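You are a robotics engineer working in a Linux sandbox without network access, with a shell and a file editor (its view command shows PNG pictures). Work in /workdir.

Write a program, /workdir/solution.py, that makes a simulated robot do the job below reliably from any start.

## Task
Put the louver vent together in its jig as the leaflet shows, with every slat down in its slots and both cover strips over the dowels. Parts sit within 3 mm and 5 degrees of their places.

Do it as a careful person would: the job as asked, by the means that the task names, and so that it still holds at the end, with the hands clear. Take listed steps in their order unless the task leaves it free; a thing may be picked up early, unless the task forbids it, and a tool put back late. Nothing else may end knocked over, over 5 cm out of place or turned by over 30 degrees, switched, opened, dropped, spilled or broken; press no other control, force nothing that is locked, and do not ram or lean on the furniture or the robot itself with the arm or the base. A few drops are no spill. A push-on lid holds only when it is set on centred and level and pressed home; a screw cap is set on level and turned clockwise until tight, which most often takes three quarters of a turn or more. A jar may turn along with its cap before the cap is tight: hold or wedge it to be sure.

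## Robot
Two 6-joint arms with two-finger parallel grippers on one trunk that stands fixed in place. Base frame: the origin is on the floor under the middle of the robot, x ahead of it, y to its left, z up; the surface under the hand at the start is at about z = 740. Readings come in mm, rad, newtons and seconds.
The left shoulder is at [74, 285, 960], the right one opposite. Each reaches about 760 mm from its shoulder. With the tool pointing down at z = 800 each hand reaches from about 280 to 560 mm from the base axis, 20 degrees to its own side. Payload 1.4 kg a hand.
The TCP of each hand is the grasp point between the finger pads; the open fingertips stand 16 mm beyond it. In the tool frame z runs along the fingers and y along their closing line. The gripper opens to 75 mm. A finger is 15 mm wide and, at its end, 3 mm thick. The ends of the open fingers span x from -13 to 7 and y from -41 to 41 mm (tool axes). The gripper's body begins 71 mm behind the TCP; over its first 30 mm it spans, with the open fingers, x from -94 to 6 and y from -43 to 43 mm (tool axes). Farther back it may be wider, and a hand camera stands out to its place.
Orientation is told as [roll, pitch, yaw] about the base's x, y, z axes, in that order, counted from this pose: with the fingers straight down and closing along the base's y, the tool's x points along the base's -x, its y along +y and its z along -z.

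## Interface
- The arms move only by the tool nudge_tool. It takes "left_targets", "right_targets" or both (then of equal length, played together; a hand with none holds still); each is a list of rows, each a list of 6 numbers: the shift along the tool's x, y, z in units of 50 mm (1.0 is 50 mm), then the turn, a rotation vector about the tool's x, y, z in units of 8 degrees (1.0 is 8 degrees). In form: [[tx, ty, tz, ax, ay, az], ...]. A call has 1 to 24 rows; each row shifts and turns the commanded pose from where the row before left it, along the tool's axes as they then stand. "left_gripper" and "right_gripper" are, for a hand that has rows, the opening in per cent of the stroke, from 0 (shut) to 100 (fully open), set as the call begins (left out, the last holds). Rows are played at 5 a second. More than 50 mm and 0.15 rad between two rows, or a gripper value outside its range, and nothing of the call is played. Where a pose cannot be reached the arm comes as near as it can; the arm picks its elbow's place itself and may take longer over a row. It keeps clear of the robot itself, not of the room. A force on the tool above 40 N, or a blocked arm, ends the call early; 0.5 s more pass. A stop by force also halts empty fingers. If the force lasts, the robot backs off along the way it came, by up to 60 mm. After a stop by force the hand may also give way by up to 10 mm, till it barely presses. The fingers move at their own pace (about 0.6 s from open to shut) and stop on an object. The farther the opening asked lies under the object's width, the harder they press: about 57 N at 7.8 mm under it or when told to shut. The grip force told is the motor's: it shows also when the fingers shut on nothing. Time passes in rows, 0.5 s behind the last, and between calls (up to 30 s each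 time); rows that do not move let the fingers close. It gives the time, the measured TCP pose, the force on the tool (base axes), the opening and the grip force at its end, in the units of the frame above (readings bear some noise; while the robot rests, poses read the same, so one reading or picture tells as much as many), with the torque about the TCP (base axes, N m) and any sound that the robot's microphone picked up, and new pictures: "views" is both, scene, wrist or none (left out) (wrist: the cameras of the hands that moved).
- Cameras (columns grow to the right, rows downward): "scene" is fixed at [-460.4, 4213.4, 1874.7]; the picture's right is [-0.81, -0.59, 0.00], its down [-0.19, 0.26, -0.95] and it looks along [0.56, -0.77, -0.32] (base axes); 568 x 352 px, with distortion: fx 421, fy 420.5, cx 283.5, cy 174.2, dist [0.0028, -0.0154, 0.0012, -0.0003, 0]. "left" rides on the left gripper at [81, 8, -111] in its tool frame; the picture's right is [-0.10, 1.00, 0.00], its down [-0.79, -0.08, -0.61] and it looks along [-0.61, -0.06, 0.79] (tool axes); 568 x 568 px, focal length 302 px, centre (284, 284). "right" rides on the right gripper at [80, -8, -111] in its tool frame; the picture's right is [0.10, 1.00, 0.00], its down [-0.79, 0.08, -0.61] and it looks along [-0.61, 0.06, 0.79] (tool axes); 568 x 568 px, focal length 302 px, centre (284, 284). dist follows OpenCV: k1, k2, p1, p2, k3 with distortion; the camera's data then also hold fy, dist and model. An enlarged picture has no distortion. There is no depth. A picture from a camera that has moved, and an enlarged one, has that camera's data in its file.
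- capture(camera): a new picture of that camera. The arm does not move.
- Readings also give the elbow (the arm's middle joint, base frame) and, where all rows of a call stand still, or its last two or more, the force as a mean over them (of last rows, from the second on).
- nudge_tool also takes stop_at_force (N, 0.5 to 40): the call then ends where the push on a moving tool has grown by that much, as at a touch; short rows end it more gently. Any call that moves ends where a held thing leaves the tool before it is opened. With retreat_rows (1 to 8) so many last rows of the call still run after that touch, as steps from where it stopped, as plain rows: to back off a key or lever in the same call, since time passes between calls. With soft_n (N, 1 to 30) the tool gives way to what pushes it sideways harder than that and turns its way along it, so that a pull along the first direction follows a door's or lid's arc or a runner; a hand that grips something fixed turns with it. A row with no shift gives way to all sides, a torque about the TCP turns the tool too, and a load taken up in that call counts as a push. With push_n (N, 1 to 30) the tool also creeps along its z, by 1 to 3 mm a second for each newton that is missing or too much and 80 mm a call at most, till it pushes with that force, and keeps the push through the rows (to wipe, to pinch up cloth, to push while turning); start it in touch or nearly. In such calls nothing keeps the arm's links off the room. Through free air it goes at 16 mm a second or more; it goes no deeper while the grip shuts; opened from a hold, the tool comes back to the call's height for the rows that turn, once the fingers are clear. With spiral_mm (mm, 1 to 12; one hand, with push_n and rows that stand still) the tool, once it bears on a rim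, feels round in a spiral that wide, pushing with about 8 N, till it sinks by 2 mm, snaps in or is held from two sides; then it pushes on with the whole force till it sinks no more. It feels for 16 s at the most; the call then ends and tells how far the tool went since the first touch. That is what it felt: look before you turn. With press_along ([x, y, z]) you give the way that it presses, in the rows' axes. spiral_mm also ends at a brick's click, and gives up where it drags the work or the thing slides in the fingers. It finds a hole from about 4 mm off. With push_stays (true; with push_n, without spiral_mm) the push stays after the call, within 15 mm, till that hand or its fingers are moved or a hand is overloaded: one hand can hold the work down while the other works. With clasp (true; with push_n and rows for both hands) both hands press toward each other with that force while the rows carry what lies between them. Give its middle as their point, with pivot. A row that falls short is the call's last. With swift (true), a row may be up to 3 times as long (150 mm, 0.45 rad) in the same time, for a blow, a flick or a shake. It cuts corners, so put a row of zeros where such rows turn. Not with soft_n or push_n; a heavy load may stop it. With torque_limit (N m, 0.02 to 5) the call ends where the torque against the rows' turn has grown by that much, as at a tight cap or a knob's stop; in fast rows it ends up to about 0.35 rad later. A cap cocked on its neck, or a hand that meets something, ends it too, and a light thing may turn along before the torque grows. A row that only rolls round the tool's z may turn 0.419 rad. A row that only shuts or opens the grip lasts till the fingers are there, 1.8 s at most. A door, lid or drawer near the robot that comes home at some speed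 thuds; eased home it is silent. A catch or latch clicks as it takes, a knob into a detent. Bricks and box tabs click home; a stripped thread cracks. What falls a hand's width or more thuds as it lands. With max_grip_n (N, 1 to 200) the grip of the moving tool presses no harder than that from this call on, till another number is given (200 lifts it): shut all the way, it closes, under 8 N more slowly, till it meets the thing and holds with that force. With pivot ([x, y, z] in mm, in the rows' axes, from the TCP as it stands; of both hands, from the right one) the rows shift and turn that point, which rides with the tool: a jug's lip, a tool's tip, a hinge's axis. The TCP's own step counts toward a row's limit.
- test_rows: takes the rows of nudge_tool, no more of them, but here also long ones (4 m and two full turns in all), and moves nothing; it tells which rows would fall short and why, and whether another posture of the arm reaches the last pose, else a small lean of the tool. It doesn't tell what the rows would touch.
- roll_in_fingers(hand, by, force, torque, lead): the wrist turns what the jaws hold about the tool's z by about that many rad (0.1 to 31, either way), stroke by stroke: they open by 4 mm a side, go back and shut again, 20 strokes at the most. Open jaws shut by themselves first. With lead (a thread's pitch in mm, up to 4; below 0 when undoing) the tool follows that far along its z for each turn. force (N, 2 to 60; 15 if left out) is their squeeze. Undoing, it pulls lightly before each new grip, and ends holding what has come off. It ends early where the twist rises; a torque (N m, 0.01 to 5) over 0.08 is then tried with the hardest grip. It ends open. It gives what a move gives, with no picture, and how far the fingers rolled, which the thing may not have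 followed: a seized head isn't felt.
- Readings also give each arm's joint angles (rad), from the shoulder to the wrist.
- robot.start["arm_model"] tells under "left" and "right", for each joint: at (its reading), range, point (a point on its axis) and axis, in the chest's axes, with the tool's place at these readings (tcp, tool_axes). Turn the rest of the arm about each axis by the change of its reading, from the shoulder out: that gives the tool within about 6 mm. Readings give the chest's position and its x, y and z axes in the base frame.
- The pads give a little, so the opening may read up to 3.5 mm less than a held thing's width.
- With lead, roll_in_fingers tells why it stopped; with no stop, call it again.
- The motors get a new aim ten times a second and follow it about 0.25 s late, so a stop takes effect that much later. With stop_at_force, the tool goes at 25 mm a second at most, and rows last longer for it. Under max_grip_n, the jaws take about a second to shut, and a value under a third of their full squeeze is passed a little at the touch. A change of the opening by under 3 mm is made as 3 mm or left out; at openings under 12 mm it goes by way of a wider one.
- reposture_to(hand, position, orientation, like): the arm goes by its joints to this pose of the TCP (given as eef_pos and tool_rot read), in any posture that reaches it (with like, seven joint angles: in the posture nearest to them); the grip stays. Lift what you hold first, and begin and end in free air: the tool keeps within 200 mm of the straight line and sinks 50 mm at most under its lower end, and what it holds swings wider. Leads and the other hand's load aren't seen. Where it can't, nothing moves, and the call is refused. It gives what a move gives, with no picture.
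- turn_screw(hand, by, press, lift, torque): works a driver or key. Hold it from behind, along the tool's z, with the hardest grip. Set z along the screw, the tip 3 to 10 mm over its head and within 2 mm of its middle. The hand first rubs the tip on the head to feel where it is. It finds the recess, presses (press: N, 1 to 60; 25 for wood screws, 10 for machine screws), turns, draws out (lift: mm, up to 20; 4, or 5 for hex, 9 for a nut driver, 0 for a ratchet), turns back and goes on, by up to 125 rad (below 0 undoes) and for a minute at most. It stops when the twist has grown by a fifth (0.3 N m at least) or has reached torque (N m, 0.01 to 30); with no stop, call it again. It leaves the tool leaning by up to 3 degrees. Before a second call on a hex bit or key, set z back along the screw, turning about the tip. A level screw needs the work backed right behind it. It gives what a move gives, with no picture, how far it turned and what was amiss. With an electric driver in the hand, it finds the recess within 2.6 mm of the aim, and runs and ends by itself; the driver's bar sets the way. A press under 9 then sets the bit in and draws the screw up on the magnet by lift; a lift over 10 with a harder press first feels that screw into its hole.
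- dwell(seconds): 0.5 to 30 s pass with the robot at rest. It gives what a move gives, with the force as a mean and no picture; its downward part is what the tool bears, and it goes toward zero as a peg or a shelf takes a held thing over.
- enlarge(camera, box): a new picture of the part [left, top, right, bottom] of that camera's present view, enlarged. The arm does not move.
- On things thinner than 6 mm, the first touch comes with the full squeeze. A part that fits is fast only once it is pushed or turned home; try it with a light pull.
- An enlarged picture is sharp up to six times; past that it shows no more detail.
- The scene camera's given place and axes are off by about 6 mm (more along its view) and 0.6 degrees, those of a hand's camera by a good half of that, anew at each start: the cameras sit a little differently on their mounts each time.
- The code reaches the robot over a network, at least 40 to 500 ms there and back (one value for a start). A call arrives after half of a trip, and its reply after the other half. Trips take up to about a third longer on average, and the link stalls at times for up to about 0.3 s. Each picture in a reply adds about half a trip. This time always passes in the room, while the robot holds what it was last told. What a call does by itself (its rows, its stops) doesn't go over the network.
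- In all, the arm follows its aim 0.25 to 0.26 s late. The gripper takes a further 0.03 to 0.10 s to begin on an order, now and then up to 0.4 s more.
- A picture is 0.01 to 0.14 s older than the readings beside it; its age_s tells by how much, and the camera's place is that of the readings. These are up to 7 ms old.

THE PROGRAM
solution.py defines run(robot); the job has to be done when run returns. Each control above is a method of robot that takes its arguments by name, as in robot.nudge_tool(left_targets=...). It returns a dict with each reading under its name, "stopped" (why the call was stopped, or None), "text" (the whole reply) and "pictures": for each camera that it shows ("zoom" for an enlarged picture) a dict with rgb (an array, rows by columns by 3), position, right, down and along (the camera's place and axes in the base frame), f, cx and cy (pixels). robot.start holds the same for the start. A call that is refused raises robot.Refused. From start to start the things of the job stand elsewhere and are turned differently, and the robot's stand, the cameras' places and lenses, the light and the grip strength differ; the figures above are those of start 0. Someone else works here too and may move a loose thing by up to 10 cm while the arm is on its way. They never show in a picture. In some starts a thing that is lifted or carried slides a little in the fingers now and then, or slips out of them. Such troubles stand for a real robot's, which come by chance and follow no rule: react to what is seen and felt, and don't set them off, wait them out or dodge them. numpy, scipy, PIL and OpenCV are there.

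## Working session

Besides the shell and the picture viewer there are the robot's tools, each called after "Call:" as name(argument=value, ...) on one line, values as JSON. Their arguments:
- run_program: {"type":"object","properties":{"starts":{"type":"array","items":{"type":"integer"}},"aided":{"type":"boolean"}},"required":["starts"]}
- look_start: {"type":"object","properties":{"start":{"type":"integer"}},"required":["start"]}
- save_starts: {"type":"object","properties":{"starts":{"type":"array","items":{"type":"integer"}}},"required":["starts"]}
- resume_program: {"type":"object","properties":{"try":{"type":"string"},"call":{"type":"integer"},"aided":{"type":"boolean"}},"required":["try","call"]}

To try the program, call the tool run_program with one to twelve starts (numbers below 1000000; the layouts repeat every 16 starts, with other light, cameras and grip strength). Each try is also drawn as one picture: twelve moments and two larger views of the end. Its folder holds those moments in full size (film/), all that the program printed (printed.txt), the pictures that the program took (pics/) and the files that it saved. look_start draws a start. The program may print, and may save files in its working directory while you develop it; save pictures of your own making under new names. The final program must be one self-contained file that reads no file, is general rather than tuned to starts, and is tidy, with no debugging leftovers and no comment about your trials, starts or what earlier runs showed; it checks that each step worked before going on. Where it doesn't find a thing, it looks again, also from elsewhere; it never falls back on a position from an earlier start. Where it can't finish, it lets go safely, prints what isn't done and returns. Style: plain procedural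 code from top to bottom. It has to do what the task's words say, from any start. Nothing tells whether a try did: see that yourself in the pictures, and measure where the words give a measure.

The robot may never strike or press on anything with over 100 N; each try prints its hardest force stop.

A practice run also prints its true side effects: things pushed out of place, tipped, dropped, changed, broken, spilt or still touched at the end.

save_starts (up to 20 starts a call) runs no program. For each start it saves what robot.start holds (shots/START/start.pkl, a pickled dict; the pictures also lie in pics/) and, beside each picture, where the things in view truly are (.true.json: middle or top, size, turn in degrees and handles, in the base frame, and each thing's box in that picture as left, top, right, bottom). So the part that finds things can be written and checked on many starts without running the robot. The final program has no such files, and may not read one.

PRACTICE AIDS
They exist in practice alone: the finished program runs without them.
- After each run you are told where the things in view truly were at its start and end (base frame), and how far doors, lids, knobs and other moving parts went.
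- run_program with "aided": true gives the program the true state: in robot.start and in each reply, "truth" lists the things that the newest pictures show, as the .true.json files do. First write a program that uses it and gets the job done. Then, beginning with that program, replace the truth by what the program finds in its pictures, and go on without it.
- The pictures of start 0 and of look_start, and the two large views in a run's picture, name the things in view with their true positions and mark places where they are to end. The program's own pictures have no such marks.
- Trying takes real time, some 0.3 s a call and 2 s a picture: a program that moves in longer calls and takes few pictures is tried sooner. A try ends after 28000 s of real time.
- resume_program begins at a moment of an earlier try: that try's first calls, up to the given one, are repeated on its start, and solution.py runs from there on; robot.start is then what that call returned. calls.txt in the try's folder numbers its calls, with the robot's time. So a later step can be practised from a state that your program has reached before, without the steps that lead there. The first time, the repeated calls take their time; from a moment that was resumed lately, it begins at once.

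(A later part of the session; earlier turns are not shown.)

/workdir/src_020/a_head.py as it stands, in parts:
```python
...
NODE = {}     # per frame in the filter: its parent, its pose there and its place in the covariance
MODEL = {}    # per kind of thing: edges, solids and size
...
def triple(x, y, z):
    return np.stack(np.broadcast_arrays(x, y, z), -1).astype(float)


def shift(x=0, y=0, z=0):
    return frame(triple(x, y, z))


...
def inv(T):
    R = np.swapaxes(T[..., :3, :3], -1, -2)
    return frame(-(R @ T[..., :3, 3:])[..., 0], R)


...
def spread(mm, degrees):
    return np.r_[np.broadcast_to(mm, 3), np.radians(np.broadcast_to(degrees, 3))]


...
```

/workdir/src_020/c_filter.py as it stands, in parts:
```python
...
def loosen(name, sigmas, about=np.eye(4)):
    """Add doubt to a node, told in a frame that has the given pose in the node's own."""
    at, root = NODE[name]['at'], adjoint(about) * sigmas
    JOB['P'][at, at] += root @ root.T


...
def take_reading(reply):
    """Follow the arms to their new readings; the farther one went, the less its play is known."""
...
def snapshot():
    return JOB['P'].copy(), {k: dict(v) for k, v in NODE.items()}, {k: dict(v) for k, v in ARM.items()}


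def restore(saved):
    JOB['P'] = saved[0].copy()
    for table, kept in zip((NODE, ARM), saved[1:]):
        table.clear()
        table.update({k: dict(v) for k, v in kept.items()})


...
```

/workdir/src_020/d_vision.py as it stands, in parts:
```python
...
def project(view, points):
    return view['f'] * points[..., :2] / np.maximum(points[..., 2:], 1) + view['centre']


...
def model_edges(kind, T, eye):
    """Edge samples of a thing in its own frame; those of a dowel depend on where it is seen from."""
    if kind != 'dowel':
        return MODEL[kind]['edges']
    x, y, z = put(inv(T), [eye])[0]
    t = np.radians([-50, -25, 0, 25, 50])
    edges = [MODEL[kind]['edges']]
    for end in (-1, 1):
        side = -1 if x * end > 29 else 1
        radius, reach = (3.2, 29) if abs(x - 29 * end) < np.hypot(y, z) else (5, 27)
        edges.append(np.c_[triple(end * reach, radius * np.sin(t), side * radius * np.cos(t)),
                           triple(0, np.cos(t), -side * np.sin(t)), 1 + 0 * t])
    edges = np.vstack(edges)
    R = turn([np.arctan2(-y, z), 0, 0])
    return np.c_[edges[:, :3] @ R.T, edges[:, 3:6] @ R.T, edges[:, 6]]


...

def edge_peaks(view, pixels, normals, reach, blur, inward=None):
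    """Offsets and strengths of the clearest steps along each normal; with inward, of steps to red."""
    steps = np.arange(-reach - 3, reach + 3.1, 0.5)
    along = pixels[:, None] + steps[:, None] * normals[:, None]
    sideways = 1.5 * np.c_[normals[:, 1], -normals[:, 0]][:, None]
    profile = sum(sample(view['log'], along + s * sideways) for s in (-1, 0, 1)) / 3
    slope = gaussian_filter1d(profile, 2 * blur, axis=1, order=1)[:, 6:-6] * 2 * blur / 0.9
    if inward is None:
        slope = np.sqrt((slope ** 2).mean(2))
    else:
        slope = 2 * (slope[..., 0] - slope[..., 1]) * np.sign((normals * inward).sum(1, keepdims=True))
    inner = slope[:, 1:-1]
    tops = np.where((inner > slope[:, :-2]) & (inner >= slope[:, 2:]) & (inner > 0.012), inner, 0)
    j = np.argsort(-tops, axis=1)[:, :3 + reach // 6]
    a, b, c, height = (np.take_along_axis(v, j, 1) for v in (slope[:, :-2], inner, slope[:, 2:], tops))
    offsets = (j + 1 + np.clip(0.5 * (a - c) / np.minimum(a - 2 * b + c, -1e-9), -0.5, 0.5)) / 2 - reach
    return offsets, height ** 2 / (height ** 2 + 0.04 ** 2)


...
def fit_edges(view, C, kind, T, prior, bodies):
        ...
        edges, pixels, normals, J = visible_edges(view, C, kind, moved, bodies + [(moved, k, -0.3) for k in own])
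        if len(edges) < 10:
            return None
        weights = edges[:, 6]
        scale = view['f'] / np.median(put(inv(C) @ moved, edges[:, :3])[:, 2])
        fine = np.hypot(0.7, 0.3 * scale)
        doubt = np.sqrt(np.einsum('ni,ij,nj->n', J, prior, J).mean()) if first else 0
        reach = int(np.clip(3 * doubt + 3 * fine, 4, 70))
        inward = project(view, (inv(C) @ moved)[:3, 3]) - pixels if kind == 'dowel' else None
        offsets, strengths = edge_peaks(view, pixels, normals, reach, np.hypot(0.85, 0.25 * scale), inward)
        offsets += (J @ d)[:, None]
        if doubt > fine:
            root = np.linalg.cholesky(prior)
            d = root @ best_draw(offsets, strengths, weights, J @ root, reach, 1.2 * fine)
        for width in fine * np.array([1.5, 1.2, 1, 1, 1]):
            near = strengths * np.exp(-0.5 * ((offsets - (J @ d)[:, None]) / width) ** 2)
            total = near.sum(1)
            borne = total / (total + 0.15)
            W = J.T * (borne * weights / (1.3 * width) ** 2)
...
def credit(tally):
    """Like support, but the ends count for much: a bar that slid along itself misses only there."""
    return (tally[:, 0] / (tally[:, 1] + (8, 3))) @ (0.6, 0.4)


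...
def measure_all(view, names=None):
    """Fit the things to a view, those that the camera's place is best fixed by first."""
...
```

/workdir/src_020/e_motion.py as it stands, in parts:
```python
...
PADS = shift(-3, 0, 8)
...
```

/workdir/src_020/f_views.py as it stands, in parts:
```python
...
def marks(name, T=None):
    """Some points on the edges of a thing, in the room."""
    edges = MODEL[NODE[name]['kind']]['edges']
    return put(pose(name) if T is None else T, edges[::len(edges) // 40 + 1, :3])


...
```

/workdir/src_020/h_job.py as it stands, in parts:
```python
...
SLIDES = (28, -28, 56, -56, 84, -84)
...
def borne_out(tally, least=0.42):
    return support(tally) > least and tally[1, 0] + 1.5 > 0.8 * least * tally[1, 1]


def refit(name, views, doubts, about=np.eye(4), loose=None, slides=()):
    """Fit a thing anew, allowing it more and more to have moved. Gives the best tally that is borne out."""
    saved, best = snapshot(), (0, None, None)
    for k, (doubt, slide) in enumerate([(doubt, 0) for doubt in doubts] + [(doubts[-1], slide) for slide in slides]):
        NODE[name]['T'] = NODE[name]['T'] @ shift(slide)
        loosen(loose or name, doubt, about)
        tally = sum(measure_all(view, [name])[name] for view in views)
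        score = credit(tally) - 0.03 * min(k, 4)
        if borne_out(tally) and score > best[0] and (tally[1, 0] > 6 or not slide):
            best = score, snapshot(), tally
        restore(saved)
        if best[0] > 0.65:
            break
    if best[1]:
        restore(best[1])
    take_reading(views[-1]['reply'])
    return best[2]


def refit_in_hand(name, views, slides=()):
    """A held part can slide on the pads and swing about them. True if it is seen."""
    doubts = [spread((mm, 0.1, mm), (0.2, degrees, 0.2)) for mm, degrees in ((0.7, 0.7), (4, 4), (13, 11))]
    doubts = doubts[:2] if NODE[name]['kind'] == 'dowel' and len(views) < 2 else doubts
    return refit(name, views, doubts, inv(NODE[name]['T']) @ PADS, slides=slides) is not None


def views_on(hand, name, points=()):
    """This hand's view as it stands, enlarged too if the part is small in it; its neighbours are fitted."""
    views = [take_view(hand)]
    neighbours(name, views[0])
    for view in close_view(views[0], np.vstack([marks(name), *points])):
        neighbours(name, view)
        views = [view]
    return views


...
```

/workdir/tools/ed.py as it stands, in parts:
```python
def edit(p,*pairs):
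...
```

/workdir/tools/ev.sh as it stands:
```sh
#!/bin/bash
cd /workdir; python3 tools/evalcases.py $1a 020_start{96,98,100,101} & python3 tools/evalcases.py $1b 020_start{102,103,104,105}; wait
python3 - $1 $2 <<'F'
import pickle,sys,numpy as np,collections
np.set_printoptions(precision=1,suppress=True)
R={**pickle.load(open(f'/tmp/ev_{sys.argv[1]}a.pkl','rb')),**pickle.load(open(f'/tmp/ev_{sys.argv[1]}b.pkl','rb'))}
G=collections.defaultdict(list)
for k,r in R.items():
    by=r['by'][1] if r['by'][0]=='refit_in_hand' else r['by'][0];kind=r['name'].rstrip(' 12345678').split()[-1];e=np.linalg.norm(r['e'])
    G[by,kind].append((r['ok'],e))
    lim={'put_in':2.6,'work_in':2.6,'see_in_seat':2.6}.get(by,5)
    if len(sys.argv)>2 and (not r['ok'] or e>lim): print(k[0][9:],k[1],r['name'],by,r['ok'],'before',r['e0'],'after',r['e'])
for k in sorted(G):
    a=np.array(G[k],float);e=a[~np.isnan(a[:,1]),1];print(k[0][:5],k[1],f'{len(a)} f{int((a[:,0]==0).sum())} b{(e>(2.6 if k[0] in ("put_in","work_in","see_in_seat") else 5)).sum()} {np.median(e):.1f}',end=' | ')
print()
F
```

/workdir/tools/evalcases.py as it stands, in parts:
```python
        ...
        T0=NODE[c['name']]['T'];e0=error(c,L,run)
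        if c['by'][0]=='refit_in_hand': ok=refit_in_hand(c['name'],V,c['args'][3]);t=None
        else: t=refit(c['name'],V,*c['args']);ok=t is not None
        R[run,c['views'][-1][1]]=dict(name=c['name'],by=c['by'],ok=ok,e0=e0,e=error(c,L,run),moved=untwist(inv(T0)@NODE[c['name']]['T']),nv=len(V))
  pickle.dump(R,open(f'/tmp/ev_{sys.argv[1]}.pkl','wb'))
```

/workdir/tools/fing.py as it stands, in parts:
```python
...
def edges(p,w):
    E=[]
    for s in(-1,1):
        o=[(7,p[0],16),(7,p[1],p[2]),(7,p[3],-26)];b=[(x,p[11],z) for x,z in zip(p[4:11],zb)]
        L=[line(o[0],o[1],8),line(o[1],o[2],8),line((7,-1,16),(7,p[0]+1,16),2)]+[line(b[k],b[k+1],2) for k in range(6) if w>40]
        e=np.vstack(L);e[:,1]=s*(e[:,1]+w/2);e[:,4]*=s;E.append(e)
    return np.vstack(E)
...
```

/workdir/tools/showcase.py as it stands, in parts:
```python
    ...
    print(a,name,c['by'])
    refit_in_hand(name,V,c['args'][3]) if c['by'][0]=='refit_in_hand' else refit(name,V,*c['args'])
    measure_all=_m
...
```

```bash
cd /workdir && cat tools/ed.py && time FLIP=1 tools/ev.sh base && FLIP=1 SLIDE=1 tools/ev.sh bases
```

```text
def edit(p,*pairs):
    p='/workdir/'+p;s=open(p).read()
    for a,b in pairs:
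        if isinstance(a,tuple):
            i=s.index(a[0]);j=s.index(a[1],i) if a[1] else len(s);s=s[:i]+b+s[j:]
        else:
            assert s.count(a)==1,(p,a,s.count(a));s=s.replace(a,b)
    open(p,'w').write(s)
put_i dowel 27 f0 b0 0.6 | put_i rail 14 f0 b0 0.6 | put_i slat 58 f0 b1 0.8 | put_i stile 15 f0 b0 0.6 | put_i strip 16 f0 b0 0.8 | see_i dowel 27 f0 b3 0.9 | see_i rail 11 f0 b0 0.7 | see_i slat 54 f0 b2 1.0 | see_i stile 14 f0 b0 0.7 | see_i strip 12 f0 b0 0.5 | still dowel 73 f17 b5 2.0 | still rail 21 f2 b0 1.0 | still slat 90 f1 b0 1.2 | still stile 21 f0 b0 0.6 | still strip 18 f0 b1 0.8 | take dowel 38 f2 b4 2.0 | take rail 17 f1 b1 1.8 | take slat 55 f0 b7 1.7 | take stile 15 f0 b0 1.4 | take strip 13 f0 b1 1.2 | work_ rail 11 f0 b0 0.6 | work_ slat 55 f0 b1 1.0 | work_ stile 14 f0 b0 0.8 | work_ strip 12 f0 b0 0.7 | 
put_i dowel 27 f0 b2 0.8 | put_i rail 14 f1 b1 0.6 | put_i slat 58 f0 b2 0.8 | put_i stile 15 f0 b0 0.6 | put_i strip 16 f0 b2 0.9 | see_i dowel 27 f0 b4 1.2 | see_i rail 11 f0 b0 0.7 | see_i slat 54 f0 b14 1.3 | see_i stile 14 f0 b0 0.7 | see_i strip 12 f0 b0 0.7 | 
real	0m23.012s
user	0m39.361s
sys	0m1.550s
```

```bash
cd /workdir && FLIP=1 tools/ev.sh base v | head -70
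```

```text
96 291 dowel 1 take True before [-2.   1.5  1.2] after [-3.2 -5.2  1.4]
96 323 dowel 1 see_in_seat True before [ 0.3 -0.2  0.6] after [-0.3  0.6 -3.3]
96 334 dowel 4 still_there False before [-0.5 -1.6  0.6] after [-0.5 -1.6  0.6]
96 350 dowel 4 still_there False before [-0.2 -0.7  0. ] after [-0.2 -0.7  0. ]
96 354 dowel 4 still_there False before [-0.2 -0.7  0.1] after [-0.2 -0.7  0.1]
96 366 dowel 4 still_there False before [-0.8 -2.7 -0.2] after [-0.8 -2.7 -0.2]
96 370 dowel 4 still_there False before [-0.7 -1.4 -0.2] after [-0.7 -1.4 -0.2]
96 384 dowel 2 still_there False before [ 0.  -2.1  0.4] after [ 0.  -2.1  0.4]
96 388 dowel 2 still_there False before [-0.2 -1.9  0.4] after [-0.2 -1.9  0.4]
96 418 dowel 4 still_there False before [-1.8  2.4  0.2] after [-1.8  2.4  0.2]
96 704 slat 6 work_in True before [0.2 0.1 0.4] after [-9.   0.3  0.1]
96 906 slat 1 still_there False before [ 0.7 -1.3  4.4] after [ 0.7 -1.3  4.4]
98 306 dowel 1 see_in_seat True before [0.1 0.2 0.6] after [ 0.2  0.7 -4.1]
98 339 dowel 2 take True before [ 0.8 -3.6  0.9] after [ 0.6 -5.5  0.9]
98 939 strip 1 still_there True before [  0.8 -31.8   0.5] after [  0.7 -20.    3.3]
98 947 strip 1 take True before [  0.7 -21.6   3.7] after [  0.1 -20.3   0.2]
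100 206 rail 2 take False before [-5.7 -3.8 14.6] after [-5.7 -3.8 14.6]
100 301 dowel 1 still_there False before [nan nan nan] after [nan nan nan]
100 305 dowel 1 still_there False before [nan nan nan] after [nan nan nan]
100 394 dowel 2 still_there True before [44.2 -6.7  0.4] after [44.  -7.   0.5]
100 507 slat 8 take True before [ 0.  -4.4 11.2] after [ 0.6 -0.  11.6]
100 534 slat 8 put_in True before [-5.7 -4.   5.5] after [-4.6 -3.8  5.2]
102 231 dowel 1 still_there False before [ 0.2 -2.5  0. ] after [ 0.2 -2.5  0. ]
102 243 dowel 1 take False before [-0.4 -1.8  1.9] after [-0.4 -1.8  1.9]
102 261 dowel 1 take True before [-1.2  3.2  1.9] after [-0.5  5.   2.7]
102 298 dowel 1 see_in_seat True before [-0.2 -0.1  0.6] after [ 0.4 -0.9 -2.4]
102 379 dowel 3 still_there True before [nan nan nan] after [44.4  7.4  0.4]
103 125 rail 1 still_there False before [nan nan nan] after [nan nan nan]
103 128 rail 1 still_there False before [nan nan nan] after [nan nan nan]
103 269 dowel 1 still_there False before [-0.3 -1.3 -0.3] after [-0.3 -1.3 -0.3]
103 273 dowel 1 still_there False before [-0.3 -1.3 -0.3] after [-0.3 -1.3 -0.3]
103 286 dowel 1 still_there True before [40.7 17.8 -0.2] after [40.7 18.  -0.2]
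103 290 dowel 1 still_there True before [40.7 18.1 -0.2] after [40.3 17.9  0.3]
103 358 dowel 2 still_there False before [ 0.3 -3.1 -0.8] after [ 0.3 -3.1 -0.8]
103 362 dowel 2 still_there False before [ 0.5 -3.  -1.1] after [ 0.5 -3.  -1.1]
103 375 dowel 4 still_there False before [ 1.2 -1.8  0.2] after [ 1.2 -1.8  0.2]
103 379 dowel 4 still_there False before [-0.4 -1.2  0.2] after [-0.4 -1.2  0.2]
103 404 dowel 2 take False before [ 0.4 -2.1  1.8] after [ 0.4 -2.1  1.8]
103 662 slat 6 take True before [ 0.3 -2.6  9.9] after [ 0.7 -0.3  8.8]
104 243 dowel 4 still_there True before [4.5 2.8 0.2] after [ 1.1  4.9 -0.6]
104 251 dowel 4 take True before [-1.   5.7 -2.5] after [-1.5  9.2 -3.1]
104 768 slat 8 see_in_seat True before [ 0.4 -1.6  1.5] after [-1.1 -2.5 -1.1]
105 475 slat 8 take True before [ 0.1 -0.4  0.5] after [ 0.2 -1.8  6. ]
105 519 slat 7 take True before [ 0.  -1.2 -0.4] after [ 0.2 -2.7  5.7]
105 557 slat 6 take True before [-0.  -1.1 -0.1] after [ 0.2 -2.5  6.2]
105 602 slat 5 take True before [ 0.2 -0.9 -0.2] after [ 0.4 -2.8  5.4]
105 644 slat 4 take True before [ 0.9 -1.1  0.3] after [ 1.  -2.2  4.5]
105 749 slat 2 see_in_seat True before [ 0.6 -1.8  1.5] after [ 3.6 -0.9 -0.3]
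put_i dowel 27 f0 b0 0.6 | put_i rail 14 f0 b0 0.6 | put_i slat 58 f0 b1 0.8 | put_i stile 15 f0 b0 0.6 | put_i strip 16 f0 b0 0.8 | see_i dowel 27 f0 b3 0.9 | see_i rail 11 f0 b0 0.7 | see_i slat 54 f0 b2 1.0 | see_i stile 14 f0 b0 0.7 | see_i strip 12 f0 b0 0.5 | still dowel 73 f17 b5 2.0 | still rail 21 f2 b0 1.0 | still slat 90 f1 b0 1.2 | still stile 21 f0 b0 0.6 | still strip 18 f0 b1 0.8 | take dowel 38 f2 b4 2.0 | take rail 17 f1 b1 1.8 | take slat 55 f0 b7 1.7 | take stile 15 f0 b0 1.4 | take strip 13 f0 b1 1.2 | work_ rail 11 f0 b0 0.6 | work_ slat 55 f0 b1 1.0 | work_ stile 14 f0 b0 0.8 | work_ strip 12 f0 b0 0.7 | 
```

```bash
cd /workdir && python3 tools/showcase.py 4 330 96:323 98:306 102:298 96:704 105:749 2>&1 | cut -c1-110 | head -50
```

```text
96:323 dowel 1 ['see_in_seat', 'check_seat', 'fill']
    [ 8 10  0  5] [ 0.88  0.43  0.47  0.   -0.08  0.46]
    [12 15  0  0] [ 1.12 -0.35  0.38  0.01 -0.02 -0.44]
    [7 8 3 5] [-3.27  0.06  0.48  0.    0.07  0.47]
    [10 12  0  0] [-3.89  0.76  0.58  0.06 -0.37  1.96]
    [7 8 3 5] [-3.8   0.49  0.62  0.02  0.09  2.07]
    [11 13  0  0] [-3.93  0.36  0.5   0.17 -0.63  3.09]
98:306 dowel 1 ['see_in_seat', 'check_seat', 'fill']
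    [ 9 10  0  5] [ 0.    0.05 -0.24 -0.    0.08  0.05]
    [12 15  0  0] [-0.1  -0.28 -0.25 -0.    0.23 -0.36]
    [7 8 3 5] [-4.01 -0.1  -0.07 -0.01  0.46  0.08]
    [ 9 12  0  0] [-4.7   0.49 -0.05 -0.12  0.94  2.24]
    [7 8 3 5] [-4.19 -0.09 -0.05 -0.03  0.49  0.73]
    [ 9 12  0  0] [-4.85  0.24  0.24 -0.35  1.66  3.22]
102:298 dowel 1 ['see_in_seat', 'check_seat', 'fill']
    [ 8 10  0  5] [ 0.25  0.38 -0.3  -0.    0.12  0.45]
    [10 12  2  2] [ 0.14  0.39 -0.3   0.    0.2   0.55]
    [6 8 3 5] [-4.07  0.11 -0.02 -0.    1.36  0.26]
    [ 9 10  2  2] [-3.03 -0.76 -0.58 -0.17  0.94 -1.57]
    [5 6 3 5] [-4.83  0.88 -0.14 -0.   -0.16  1.29]
    [7 9 2 2] [-3.06 -0.46 -0.44 -0.54  1.33 -2.18]
96:704 slat 6 ['refit_in_hand', 'work_in', 'put_in']
    [26 30  0  0] [ 0.3   0.01 -0.05  0.09 -1.31 -0.03]
    [26 30  0  0] [-1.43  0.01 -0.11  0.09 -1.37 -0.02]
    [25 28  3  5] [-9.22 -0.02 -0.33  0.1  -1.4  -0.02]
105:749 slat 2 ['see_in_seat', 'check_seat', 'fill']
    [35 51  0  0] [-0.09 -0.03 -1.48  0.39  0.05 -0.01]
    [25 37  0  0] [-0.03 -0.01 -1.55  0.99  0.07 -0.06]
    [35 48  1  2] [ 1.66 -1.15 -2.5   0.89  0.52 -0.54]
    [23 37  0  0] [ 1.36 -0.05 -1.59  0.84  0.24 -0.19]
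    [38 48  1  1] [ 3.73 -3.12 -4.24  1.85  0.31 -0.37]
    [23 37  0  0] [ 2.99 -0.5  -1.93  0.65 -0.42  0.53]
```

View /workdir/view/a.jpg

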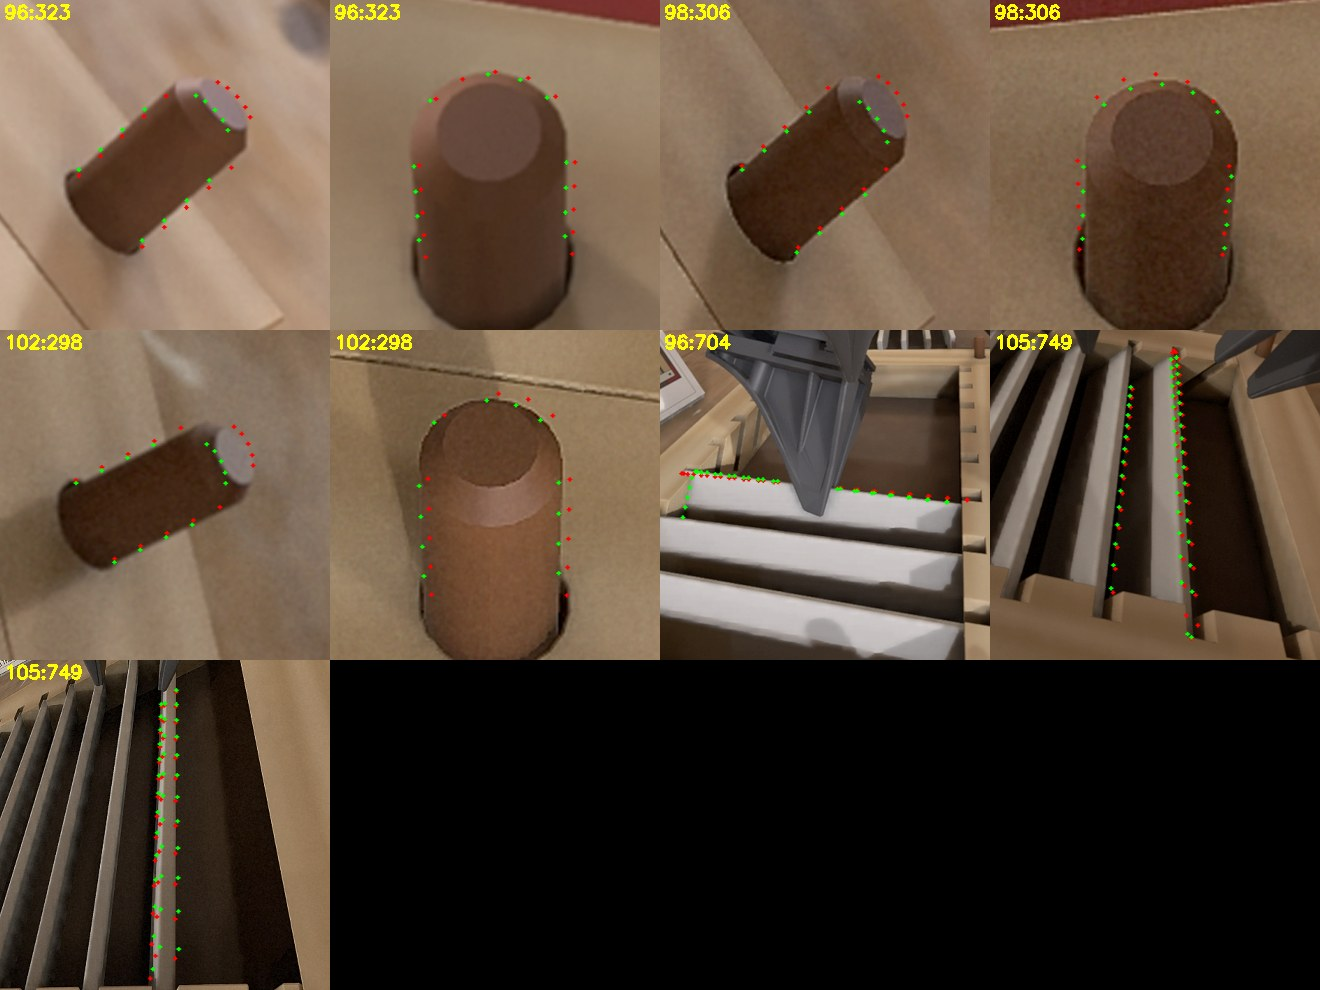

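```bash
cd /workdir && python3 - <<'E'
exec(open('/workdir/tools/ed.py').read())
edit('src/d_vision.py',
(("    t = np.radians([-50, -25, 0, 25, 50])","    edges = np.vstack(edges)\n    R = turn"),
'''    edges = [MODEL[kind]['edges']]
    for end in (-1, 1):
        facing, steep = x * end > 29, abs(x - 29 * end) > np.hypot(y, z)
        arcs = [(27, 5, np.arange(-50, 51, 25) + 180 * facing)] * bool(steep)
        arcs += [(29, 3.2, np.arange(0, 360, 45) if facing else np.arange(-50, 51, 25))] * bool(facing or not steep)
        for reach, radius, degrees in arcs:
            t = np.radians(degrees)
            edges.append(np.c_[triple(end * reach, radius * np.sin(t), radius * np.cos(t)),
                               triple(0, np.cos(t), -np.sin(t)), 1 + 0 * t])
'''),
('''def edge_peaks(view, pixels, normals, reach, blur, inward=None):
    """Offsets and strengths of the clearest steps along each normal; with inward, of steps to red."""''',
'''def edge_peaks(view, pixels, normals, reach, blur, to_red):
    """Offsets and strengths of the clearest steps along each normal; where to_red is 1 or -1, of steps to red."""'''),
(("    if inward is None:","    inner = slope[:, 1:-1]"),
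'''    slope = np.where(to_red[:, None], 2 * (slope[..., 0] - slope[..., 1]) * to_red[:, None], np.sqrt((slope ** 2).mean(2)))
'''),
(("        inward = project(view, (inv(C) @ moved)[:3, 3])","        offsets += (J @ d)"),
'''        inward = np.sign(((project(view, (inv(C) @ moved)[:3, 3]) - pixels) * normals).sum(1))
        to_red = inward * (np.abs(edges[:, 0]) < 28) * (kind == 'dowel')
        offsets, strengths = edge_peaks(view, pixels, normals, reach, np.hypot(0.85, 0.25 * scale), to_red)
'''))
edit('src/h_job.py',
(("    saved, best = snapshot(), (0, None, None)","def views_on"),
'''    saved, before, best = snapshot(), marks(name, NODE[name]['T']), (0, None, None)
    for k, (doubt, slide) in enumerate([(doubt, 0) for doubt in doubts] + [(doubts[-1], slide) for slide in slides]):
        NODE[name]['T'] = NODE[name]['T'] @ shift(slide)
        loosen(loose or name, doubt, about)
        tally = sum(measure_all(view, [name])[name] for view in views)
        moved = np.linalg.norm(marks(name, NODE[name]['T']) - before, axis=1).mean()
        score = credit(tally + [[0, 0], [1.5, 0]]) - 0.02 * min(k, 4) - 0.012 * min(moved, 8) / len(views)
        if borne_out(tally) and score > best[0] and (tally[1, 0] > 6 or not slide):
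            best = score, snapshot(), tally
        restore(saved)
        if best[0] > 0.7:
            break
    if best[1]:
        restore(best[1])
    take_reading(views[-1]['reply'])
    return best[2]


def refit_in_hand(name, views, slides=()):
    """A held part can slide on the pads and swing about them. True if it is seen."""
    doubts = [spread((mm, 0.1, mm), (0.2, degrees, 0.2)) for mm, degrees in ((0.7, 0.7), (4, 4), (13, 11))]
    doubts = doubts[:2] if NODE[name]['kind'] == 'dowel' and len(views) < 2 else doubts
    return refit(name, views, doubts, inv(NODE[name]['T']) @ PADS, slides=slides) is not None


'''))
E
FLIP=1 tools/ev.sh n1 v | grep -v 'dowel . still_there'; FLIP=1 SLIDE=1 tools/ev.sh n1s
```

```text
96 906 slat 1 still_there False before [ 0.7 -1.3  4.4] after [ 0.7 -1.3  4.4]
98 939 strip 1 still_there True before [  0.8 -31.8   0.5] after [  0.7 -20.    3.3]
98 947 strip 1 take True before [  0.7 -21.6   3.7] after [  0.1 -20.3   0.2]
100 206 rail 2 take False before [-5.7 -3.8 14.6] after [-5.7 -3.8 14.6]
100 507 slat 8 take True before [ 0.  -4.4 11.2] after [ 0.6 -0.  11.6]
100 534 slat 8 put_in True before [-5.7 -4.   5.5] after [-4.6 -3.8  5.2]
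102 243 dowel 1 take False before [-0.4 -1.8  1.9] after [-0.4 -1.8  1.9]
103 125 rail 1 still_there False before [nan nan nan] after [nan nan nan]
103 128 rail 1 still_there False before [nan nan nan] after [nan nan nan]
103 662 slat 6 take True before [ 0.3 -2.6  9.9] after [ 0.7 -0.3  8.8]
104 251 dowel 4 take True before [-1.   5.7 -2.5] after [-1.6  8.6 -2.5]
104 768 slat 8 see_in_seat True before [ 0.4 -1.6  1.5] after [-1.1 -2.5 -1.1]
105 749 slat 2 see_in_seat True before [ 0.6 -1.8  1.5] after [ 3.6 -0.9 -0.3]
put_i dowel 27 f0 b0 0.5 | put_i rail 14 f0 b0 0.6 | put_i slat 58 f0 b1 0.8 | put_i stile 15 f0 b0 0.6 | put_i strip 16 f0 b0 0.8 | see_i dowel 27 f0 b0 0.6 | see_i rail 11 f0 b0 0.7 | see_i slat 54 f0 b2 1.0 | see_i stile 14 f0 b0 0.7 | see_i strip 12 f0 b0 0.5 | still dowel 73 f1 b4 1.8 | still rail 21 f2 b0 1.0 | still slat 90 f1 b0 1.3 | still stile 21 f0 b0 0.6 | still strip 18 f0 b1 0.8 | take dowel 38 f1 b1 2.1 | take rail 17 f1 b1 1.8 | take slat 55 f0 b2 1.6 | take stile 15 f0 b0 1.4 | take strip 13 f0 b1 1.2 | work_ rail 11 f0 b0 0.6 | work_ slat 55 f0 b0 1.0 | work_ stile 14 f0 b0 0.8 | work_ strip 12 f0 b0 0.7 | 
put_i dowel 27 f0 b2 0.7 | put_i rail 14 f1 b1 0.6 | put_i slat 58 f0 b1 0.8 | put_i stile 15 f0 b0 0.6 | put_i strip 16 f0 b2 0.9 | see_i dowel 27 f1 b5 0.8 | see_i rail 11 f0 b0 0.7 | see_i slat 54 f0 b9 1.2 | see_i stile 14 f0 b0 0.7 | see_i strip 12 f0 b0 0.7 | 
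```

```bash
cd /workdir && python3 tools/showcase.py 4 380 98:939 98:947 104:768 96:906 100:507 100:534 100:206 103:662 2>&1 | cut -c1-110 | head -70
```

```text
98:939 strip 1 ['refit_in_hand', 'still_there', 'take']
    [37 66  2 16] [-0.19 -0.05  0.76 -0.05  0.5   0.03]
    [43 65  4 16] [-5.05 -0.07  3.19  0.04  1.97 -0.08]
    [47 65  5 16] [-11.91  -0.02   2.87   0.08   1.28   0.  ]
98:947 strip 1 ['refit_in_hand', 'take', 'fill']
    [48 72  3 16] [ 0.04  0.41 -2.24  0.15  0.28  0.06]
    [47 72  5 16] [ 1.23  0.51 -3.46  0.15 -0.1   0.1 ]
    [55 72  0 16] [18.83  0.62 -3.98  0.23  1.    0.13]
104:768 slat 8 ['see_in_seat', 'check_seat', 'fill']
    [32 33  0  0] [ 0.   -0.07 -1.4  -0.99 -0.04  0.01]
    [32 49  0  0] [-0.01  1.31 -1.5  -1.91 -0.04  0.11]
    [32 33  0  0] [-0.   -0.02 -1.45 -1.04 -0.06  0.  ]
    [36 53  1  1] [-1.09 -2.26 -1.37 -3.45 -0.06 -0.08]
    [32 33  0  0] [ 0.   -0.06 -1.45 -1.04 -0.06 -0.  ]
    [36 53  2  2] [-1.52 -2.28 -1.37 -3.47 -0.07 -0.08]
96:906 slat 1 ['still_there', 'take', 'fill']
    [39 57  0  6] [-0. -0. -0. -0. -0.  0.]
    [39 57  0  6] [-0. -0. -0. -0. -0.  0.]
100:507 slat 8 ['refit_in_hand', 'take', 'fill']
    [23 33  2  4] [-2.53  0.16 -0.09 -0.71  0.71  0.08]
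    [27 31  2  4] [-4.43  0.14  0.32 -0.77  4.2  -0.06]
    [27 32  2  4] [-5.2   0.12 -1.52 -0.8   6.84 -0.11]
100:534 slat 8 ['refit_in_hand', 'put_in', 'fill']
    [29 34  2  4] [ 0.06  0.12 -1.24  0.07 -0.03 -0.13]
    [ 7 18  1  8] [ 0.06  0.12 -1.24  0.07 -0.03 -0.13]
    [30 33  2  4] [ 1.13  0.11 -0.3   0.1  -3.07 -0.11]
    [ 8 19  4  8] [ 1.13  0.11 -0.3   0.1  -3.07 -0.11]
    [29 32  0  4] [ 0.95  0.07  2.65  0.1  -6.29 -0.13]
    [10 21  5  8] [ 4.92  0.15 -5.75  0.48 -3.57  0.03]
    [20 29  1  2] [22.04  0.17 -7.08  0.08  5.16 -0.08]
    [ 7 24  1  8] [22.04  0.17 -7.08  0.08  5.16 -0.08]
    [23 30  1  2] [-17.95   0.18  -1.45  -0.05  -3.68  -0.  ]
    [ 5 12  1  9] [-17.95   0.18  -1.45  -0.05  -3.68  -0.  ]
    [12 19  2  4] [48.24  0.12 -5.51  0.09  2.38 -0.14]
    [ 7 31  0  3] [48.24  0.12 -5.51  0.09  2.38 -0.14]
    [21 26  0  0] [-55.04   0.23  -3.05  -0.06  -3.02   0.15]
    [0 0 0 0] [-55.04   0.23  -3.05  -0.06  -3.02   0.15]
    [0 0 0 0] [84. -0.  0.  0.  0.  0.]
    [12 31  0  0] [84. -0.  0.  0.  0.  0.]
    [21 26  0  0] [-82.77   0.23  -5.17  -0.02  -4.17   0.13]
    [0 0 0 0] [-82.77   0.23  -5.17  -0.02  -4.17   0.13]
100:206 rail 2 ['refit_in_hand', 'take', 'fill']
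    [21 56  0  0] [0. 0. 0. 0. 0. 0.]
    [21 56  0  0] [0. 0. 0. 0. 0. 0.]
    [22 51  0  0] [0. 0. 0. 0. 0. 0.]
103:662 slat 6 ['refit_in_hand', 'take', 'fill']
    [16 25  2  2] [ 2.24 -0.2  -1.07 -0.05 -0.36  0.02]
    [17 25  3  4] [ 2.75 -0.07 -5.54 -0.81 -3.31 -0.37]
    [21 31  2  2] [ 2.51  0.07 -9.47 -0.96 -2.57 -0.32]
```

View /workdir/view/a.jpg

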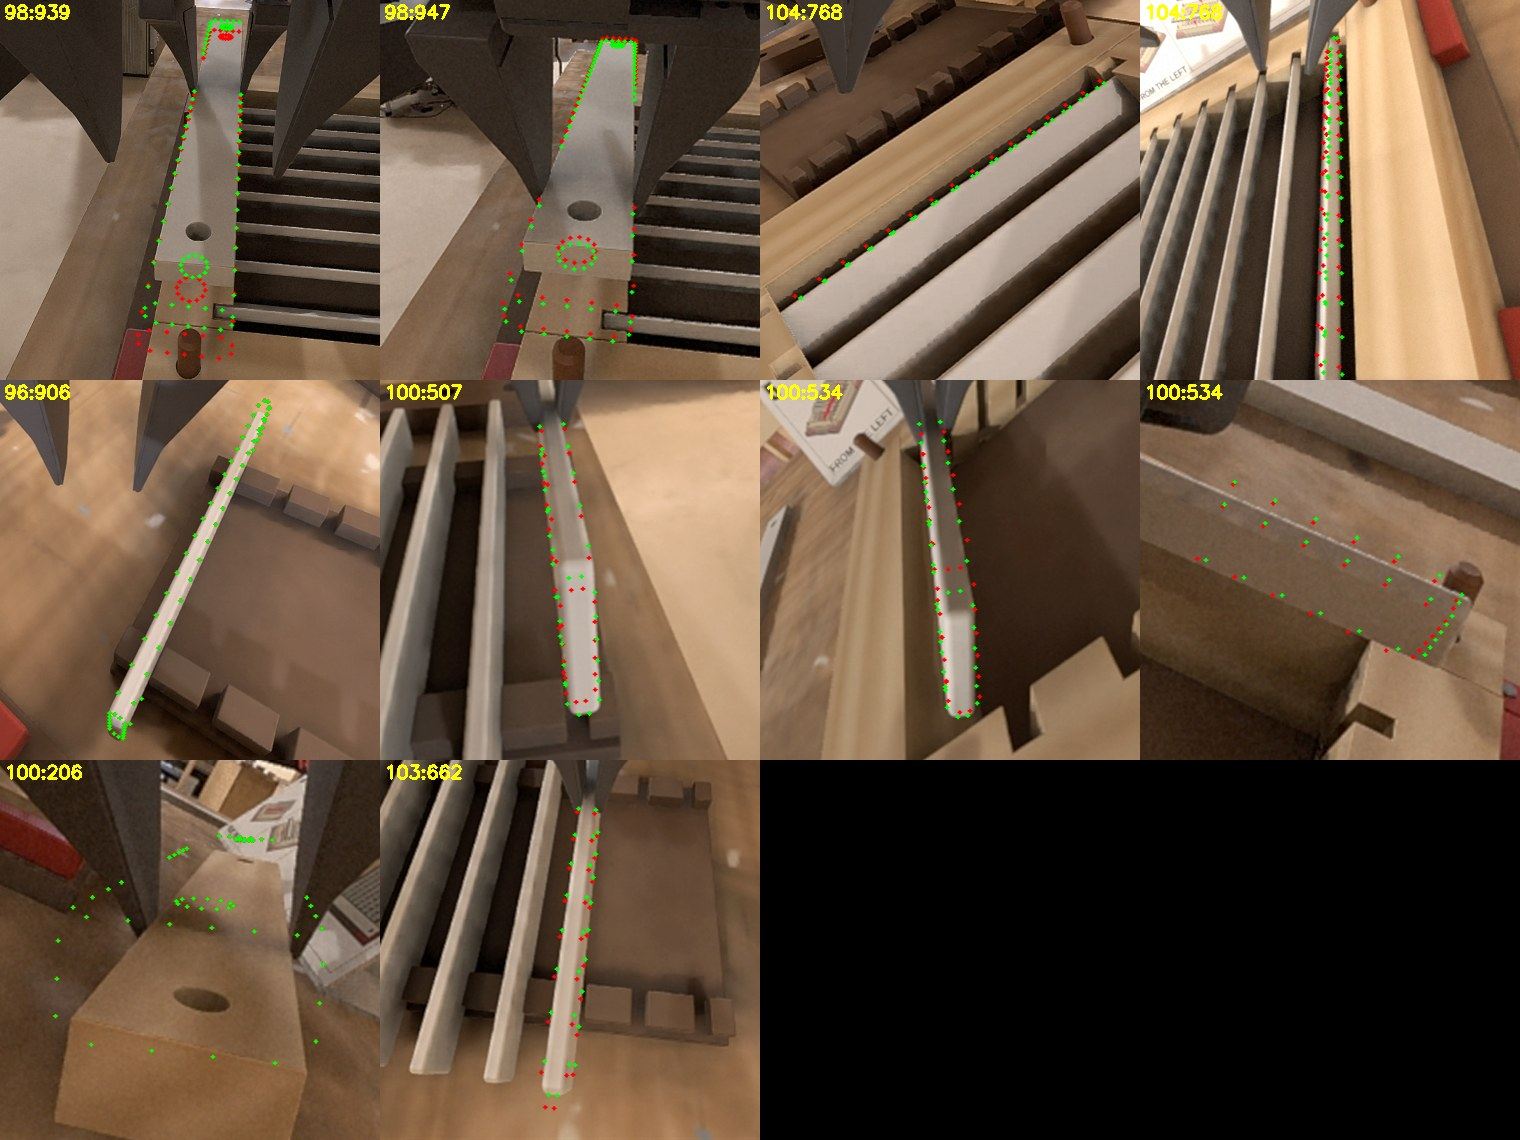

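```bash
cd /workdir && python3 - <<'E'
exec(open('/workdir/tools/ed.py').read())
edit('src/h_job.py',
(("def refit(name","def views_on"),
'''def refit(name, views, doubts, about=np.eye(4), loose=None, slides=()):
    """Fit a thing anew, allowing it more and more to have moved. Gives the best tally that is borne out."""
    saved, before, best = snapshot(), marks(name, NODE[name]['T']), (0, None, None)
    trials = [(k, doubt, 0, views[n:] + views[:n]) for k, doubt in enumerate(doubts) for n in range(len(views) if k else 1)]
    for k, doubt, slide, order in trials + [(4, doubts[2], slide, views) for slide in slides]:
        NODE[name]['T'] = NODE[name]['T'] @ shift(slide)
        loosen(loose or name, doubt, about)
        tally = sum(measure_all(view, [name])[name] for view in order)
        moved = np.linalg.norm(marks(name, NODE[name]['T']) - before, axis=1).mean()
        score = merit(tally) - 0.02 * k - 0.012 * min(moved, 8) / len(views)
        if borne_out(tally) and score > best[0] and (tally[1, 0] > 6 or not slide):
            best = score, snapshot(), tally
        restore(saved)
        if best[0] > 0.7:
            break
    if best[1]:
        restore(best[1])
    take_reading(views[-1]['reply'])
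    return best[2]


def refit_in_hand(name, views):
    """A held part can slide on the pads and swing about them, and a thick one can be caught by its edges."""
    kind, about = NODE[name]['kind'], inv(NODE[name]['T']) @ PADS
    doubts = [spread((mm, 0.1, mm), (0.2, degrees, 0.2)) for mm, degrees in ((0.7, 0.7), (4, 4), (13, 11))]
    if kind == 'dowel':
        return refit(name, views, doubts[:len(views) + 1], about)
    return refit(name, views, doubts + [spread((8, 1.5, 8), (6, 7, 1))] * (kind != 'slat'), about, slides=SLIDES)


'''),
('''def refit(name''','''def merit(tally):
    """Like credit, but ends that are out of sight tell nothing against a fit."""
    return 0 if tally is None else credit(tally + [[0, 0], [1.5, 0]])


def refit(name'''))
edit('tools/evalcases.py',("ok=refit_in_hand(c['name'],V,c['args'][3]);t=None","t=refit_in_hand(c['name'],V);ok=t is not None"),("nv=len(V))","nv=len(V),m=merit(t))"))
edit('tools/showcase.py',("refit_in_hand(name,V,c['args'][3])","V=V[::-1] if c['by'][1]=='put_in' else V;refit_in_hand(name,V)"))
edit('tools/ev.sh',("'after',r['e'])","'after',r['e'],round(r['m'],2))"),("{np.median(e):.1f}'","{np.median(e):.1f} m{np.percentile([r[2] for r in G[k]],10):.2f}'"),("append((r['ok'],e))","append((r['ok'],e,r['m']))"))
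E
FLIP=1 tools/ev.sh n1 v | grep -v 'dowel . still_there'; FLIP=1 SLIDE=1 tools/ev.sh n1s v
```

```text
96 906 slat 1 still_there False before [ 0.7 -1.3  4.4] after [ 0.7 -1.3  4.4] 0
98 530 slat 8 see_in_seat True before [-0.2 -1.6  1.5] after [ -0.2  10.1 -15. ] 0.69
100 206 rail 2 take False before [-5.7 -3.8 14.6] after [-5.7 -3.8 14.6] 0
100 217 rail 2 put_in True before [-4.7 -0.3 22.8] after [-4.3 -0.4  9.2] 0.41
100 507 slat 8 take True before [ 0.  -4.4 11.2] after [ 0.6 -0.  11.6] 0.61
100 534 slat 8 put_in True before [-5.7 -4.   5.5] after [-4.6 -3.8  5.2] 0.58
100 654 slat 6 see_in_seat True before [ 0.5 -1.4  1.5] after [  0.9  11.5 -15.8] 0.68
102 243 dowel 1 take False before [-0.4 -1.8  1.9] after [-0.4 -1.8  1.9] 0
102 651 slat 4 see_in_seat True before [-0.4 -1.   1.5] after [ -0.3  10.6 -17.2] 0.69
103 125 rail 1 still_there False before [nan nan nan] after [nan nan nan] 0
103 128 rail 1 still_there False before [nan nan nan] after [nan nan nan] 0
103 662 slat 6 take True before [ 0.3 -2.6  9.9] after [ 0.7 -0.3  8.8] 0.56
104 251 dowel 4 take True before [-1.   5.7 -2.5] after [-1.6  8.6 -2.5] 0.56
104 768 slat 8 see_in_seat True before [ 0.4 -1.6  1.5] after [-1.1 -2.5 -1.1] 0.7
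105 627 slat 5 see_in_seat True before [-1.4 -1.1  1.5] after [ -2.9  10.8 -16.5] 0.76
105 749 slat 2 see_in_seat True before [ 0.6 -1.8  1.5] after [ 3.7 -0.9 -0.4] 0.63
put_i dowel 27 f0 b0 0.6 m0.67 | put_i rail 14 f0 b1 0.6 m0.60 | put_i slat 58 f0 b1 0.8 m0.57 | put_i stile 15 f0 b0 0.6 m0.63 | put_i strip 16 f0 b0 0.8 m0.62 | see_i dowel 27 f0 b0 0.6 m0.59 | see_i rail 11 f0 b0 0.7 m0.72 | see_i slat 54 f0 b6 1.1 m0.63 | see_i stile 14 f0 b0 0.7 m0.70 | see_i strip 12 f0 b0 0.5 m0.69 | still dowel 73 f1 b4 1.8 m0.47 | still rail 21 f2 b0 1.0 m0.61 | still slat 90 f1 b0 1.3 m0.58 | still stile 21 f0 b0 0.6 m0.62 | still strip 18 f0 b0 0.8 m0.69 | take dowel 38 f1 b1 2.1 m0.50 | take rail 17 f1 b1 1.8 m0.46 | take slat 55 f0 b2 1.6 m0.52 | take stile 15 f0 b0 1.4 m0.56 | take strip 13 f0 b0 1.2 m0.56 | work_ rail 11 f0 b0 0.6 m0.63 | work_ slat 55 f0 b0 1.0 m0.56 | work_ stile 14 f0 b0 0.8 m0.66 | work_ strip 12 f0 b0 0.7 m0.65 | 
98 634 slat 6 see_in_seat True before [ 0.8 -5.4  6. ] after [ 1.9 -1.1  2.1] 0.66
98 849 slat 1 see_in_seat True before [ 1.  -5.3  6.2] after [-0.4 -5.4  6.8] 0.58
100 217 rail 2 put_in False before [-7.  -0.3 26.3] after [-7.  -0.3 26.3] 0
100 744 slat 4 see_in_seat True before [ 0.5 -3.7  5.3] after [ 0.6 -3.6  5.5] 0.51
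100 888 slat 1 see_in_seat True before [-0.5 -5.4  6.6] after [-0.7 -6.3  8.4] 0.6
102 510 slat 1 see_in_seat True before [ 0.5 -4.1  4.7] after [  3.9  10.2 -17. ] 0.76
102 558 slat 2 see_in_seat True before [-0.4 -3.8  4.9] after [ -0.4  11.8 -17.8] 0.7
102 603 slat 3 see_in_seat True before [-0.4 -4.3  4.8] after [ -0.4  11.2 -19.5] 0.69
102 651 slat 4 see_in_seat True before [-0.4 -4.5  5.7] after [ -0.2  10.6 -17.2] 0.68
102 687 slat 5 see_in_seat True before [ 0.6 -3.1  4.5] after [ -1.2  11.5 -18. ] 0.74
102 816 slat 8 see_in_seat True before [ 0.7 -4.6  5.5] after [  0.7   7.1 -11.7] 0.65
103 887 slat 1 see_in_seat True before [-0.5 -4.5  5.5] after [ 1.6 -2.3  3.3] 0.71
104 553 slat 3 see_in_seat True before [-0.6 -5.6  5.8] after [ -1.4  11.9 -17. ] 0.73
104 768 slat 8 see_in_seat True before [ 0.4 -4.   4.4] after [ 0.3 -2.6  2.6] 0.57
105 502 slat 8 see_in_seat True before [-0.4 -5.8  6.6] after [ -1.8  11.6 -15.9] 0.74
105 541 slat 7 see_in_seat True before [-1.4 -3.8  4.8] after [ -2.2  13.5 -20.6] 0.7
105 612 slat 5 put_in True before [-11.   -8.6  10.8] after [-10.7  -6.7   8.1] 0.4
105 627 slat 5 see_in_seat True before [-1.4 -5.1  6.2] after [ -1.2  11.4 -15.9] 0.71
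105 667 slat 4 see_in_seat True before [-0.4 -4.2  4.4] after [ -1.1  10.4 -16.6] 0.75
105 689 slat 3 put_in True before [ 1.3 -4.4  3.8] after [-2.4 -1.1 -0.5] 0.52
105 791 slat 1 see_in_seat True before [-1.4 -5.8  6.8] after [-1.4 -2.5  3.2] 0.55
put_i dowel 27 f0 b0 0.7 m0.68 | put_i rail 14 f1 b1 0.6 m0.60 | put_i slat 58 f0 b2 0.8 m0.56 | put_i stile 15 f0 b0 0.6 m0.64 | put_i strip 16 f0 b0 0.9 m0.63 | see_i dowel 27 f0 b0 0.6 m0.59 | see_i rail 11 f0 b0 0.7 m0.71 | see_i slat 54 f0 b18 1.2 m0.60 | see_i stile 14 f0 b0 0.7 m0.71 | see_i strip 12 f0 b0 0.7 m0.69 | 
```

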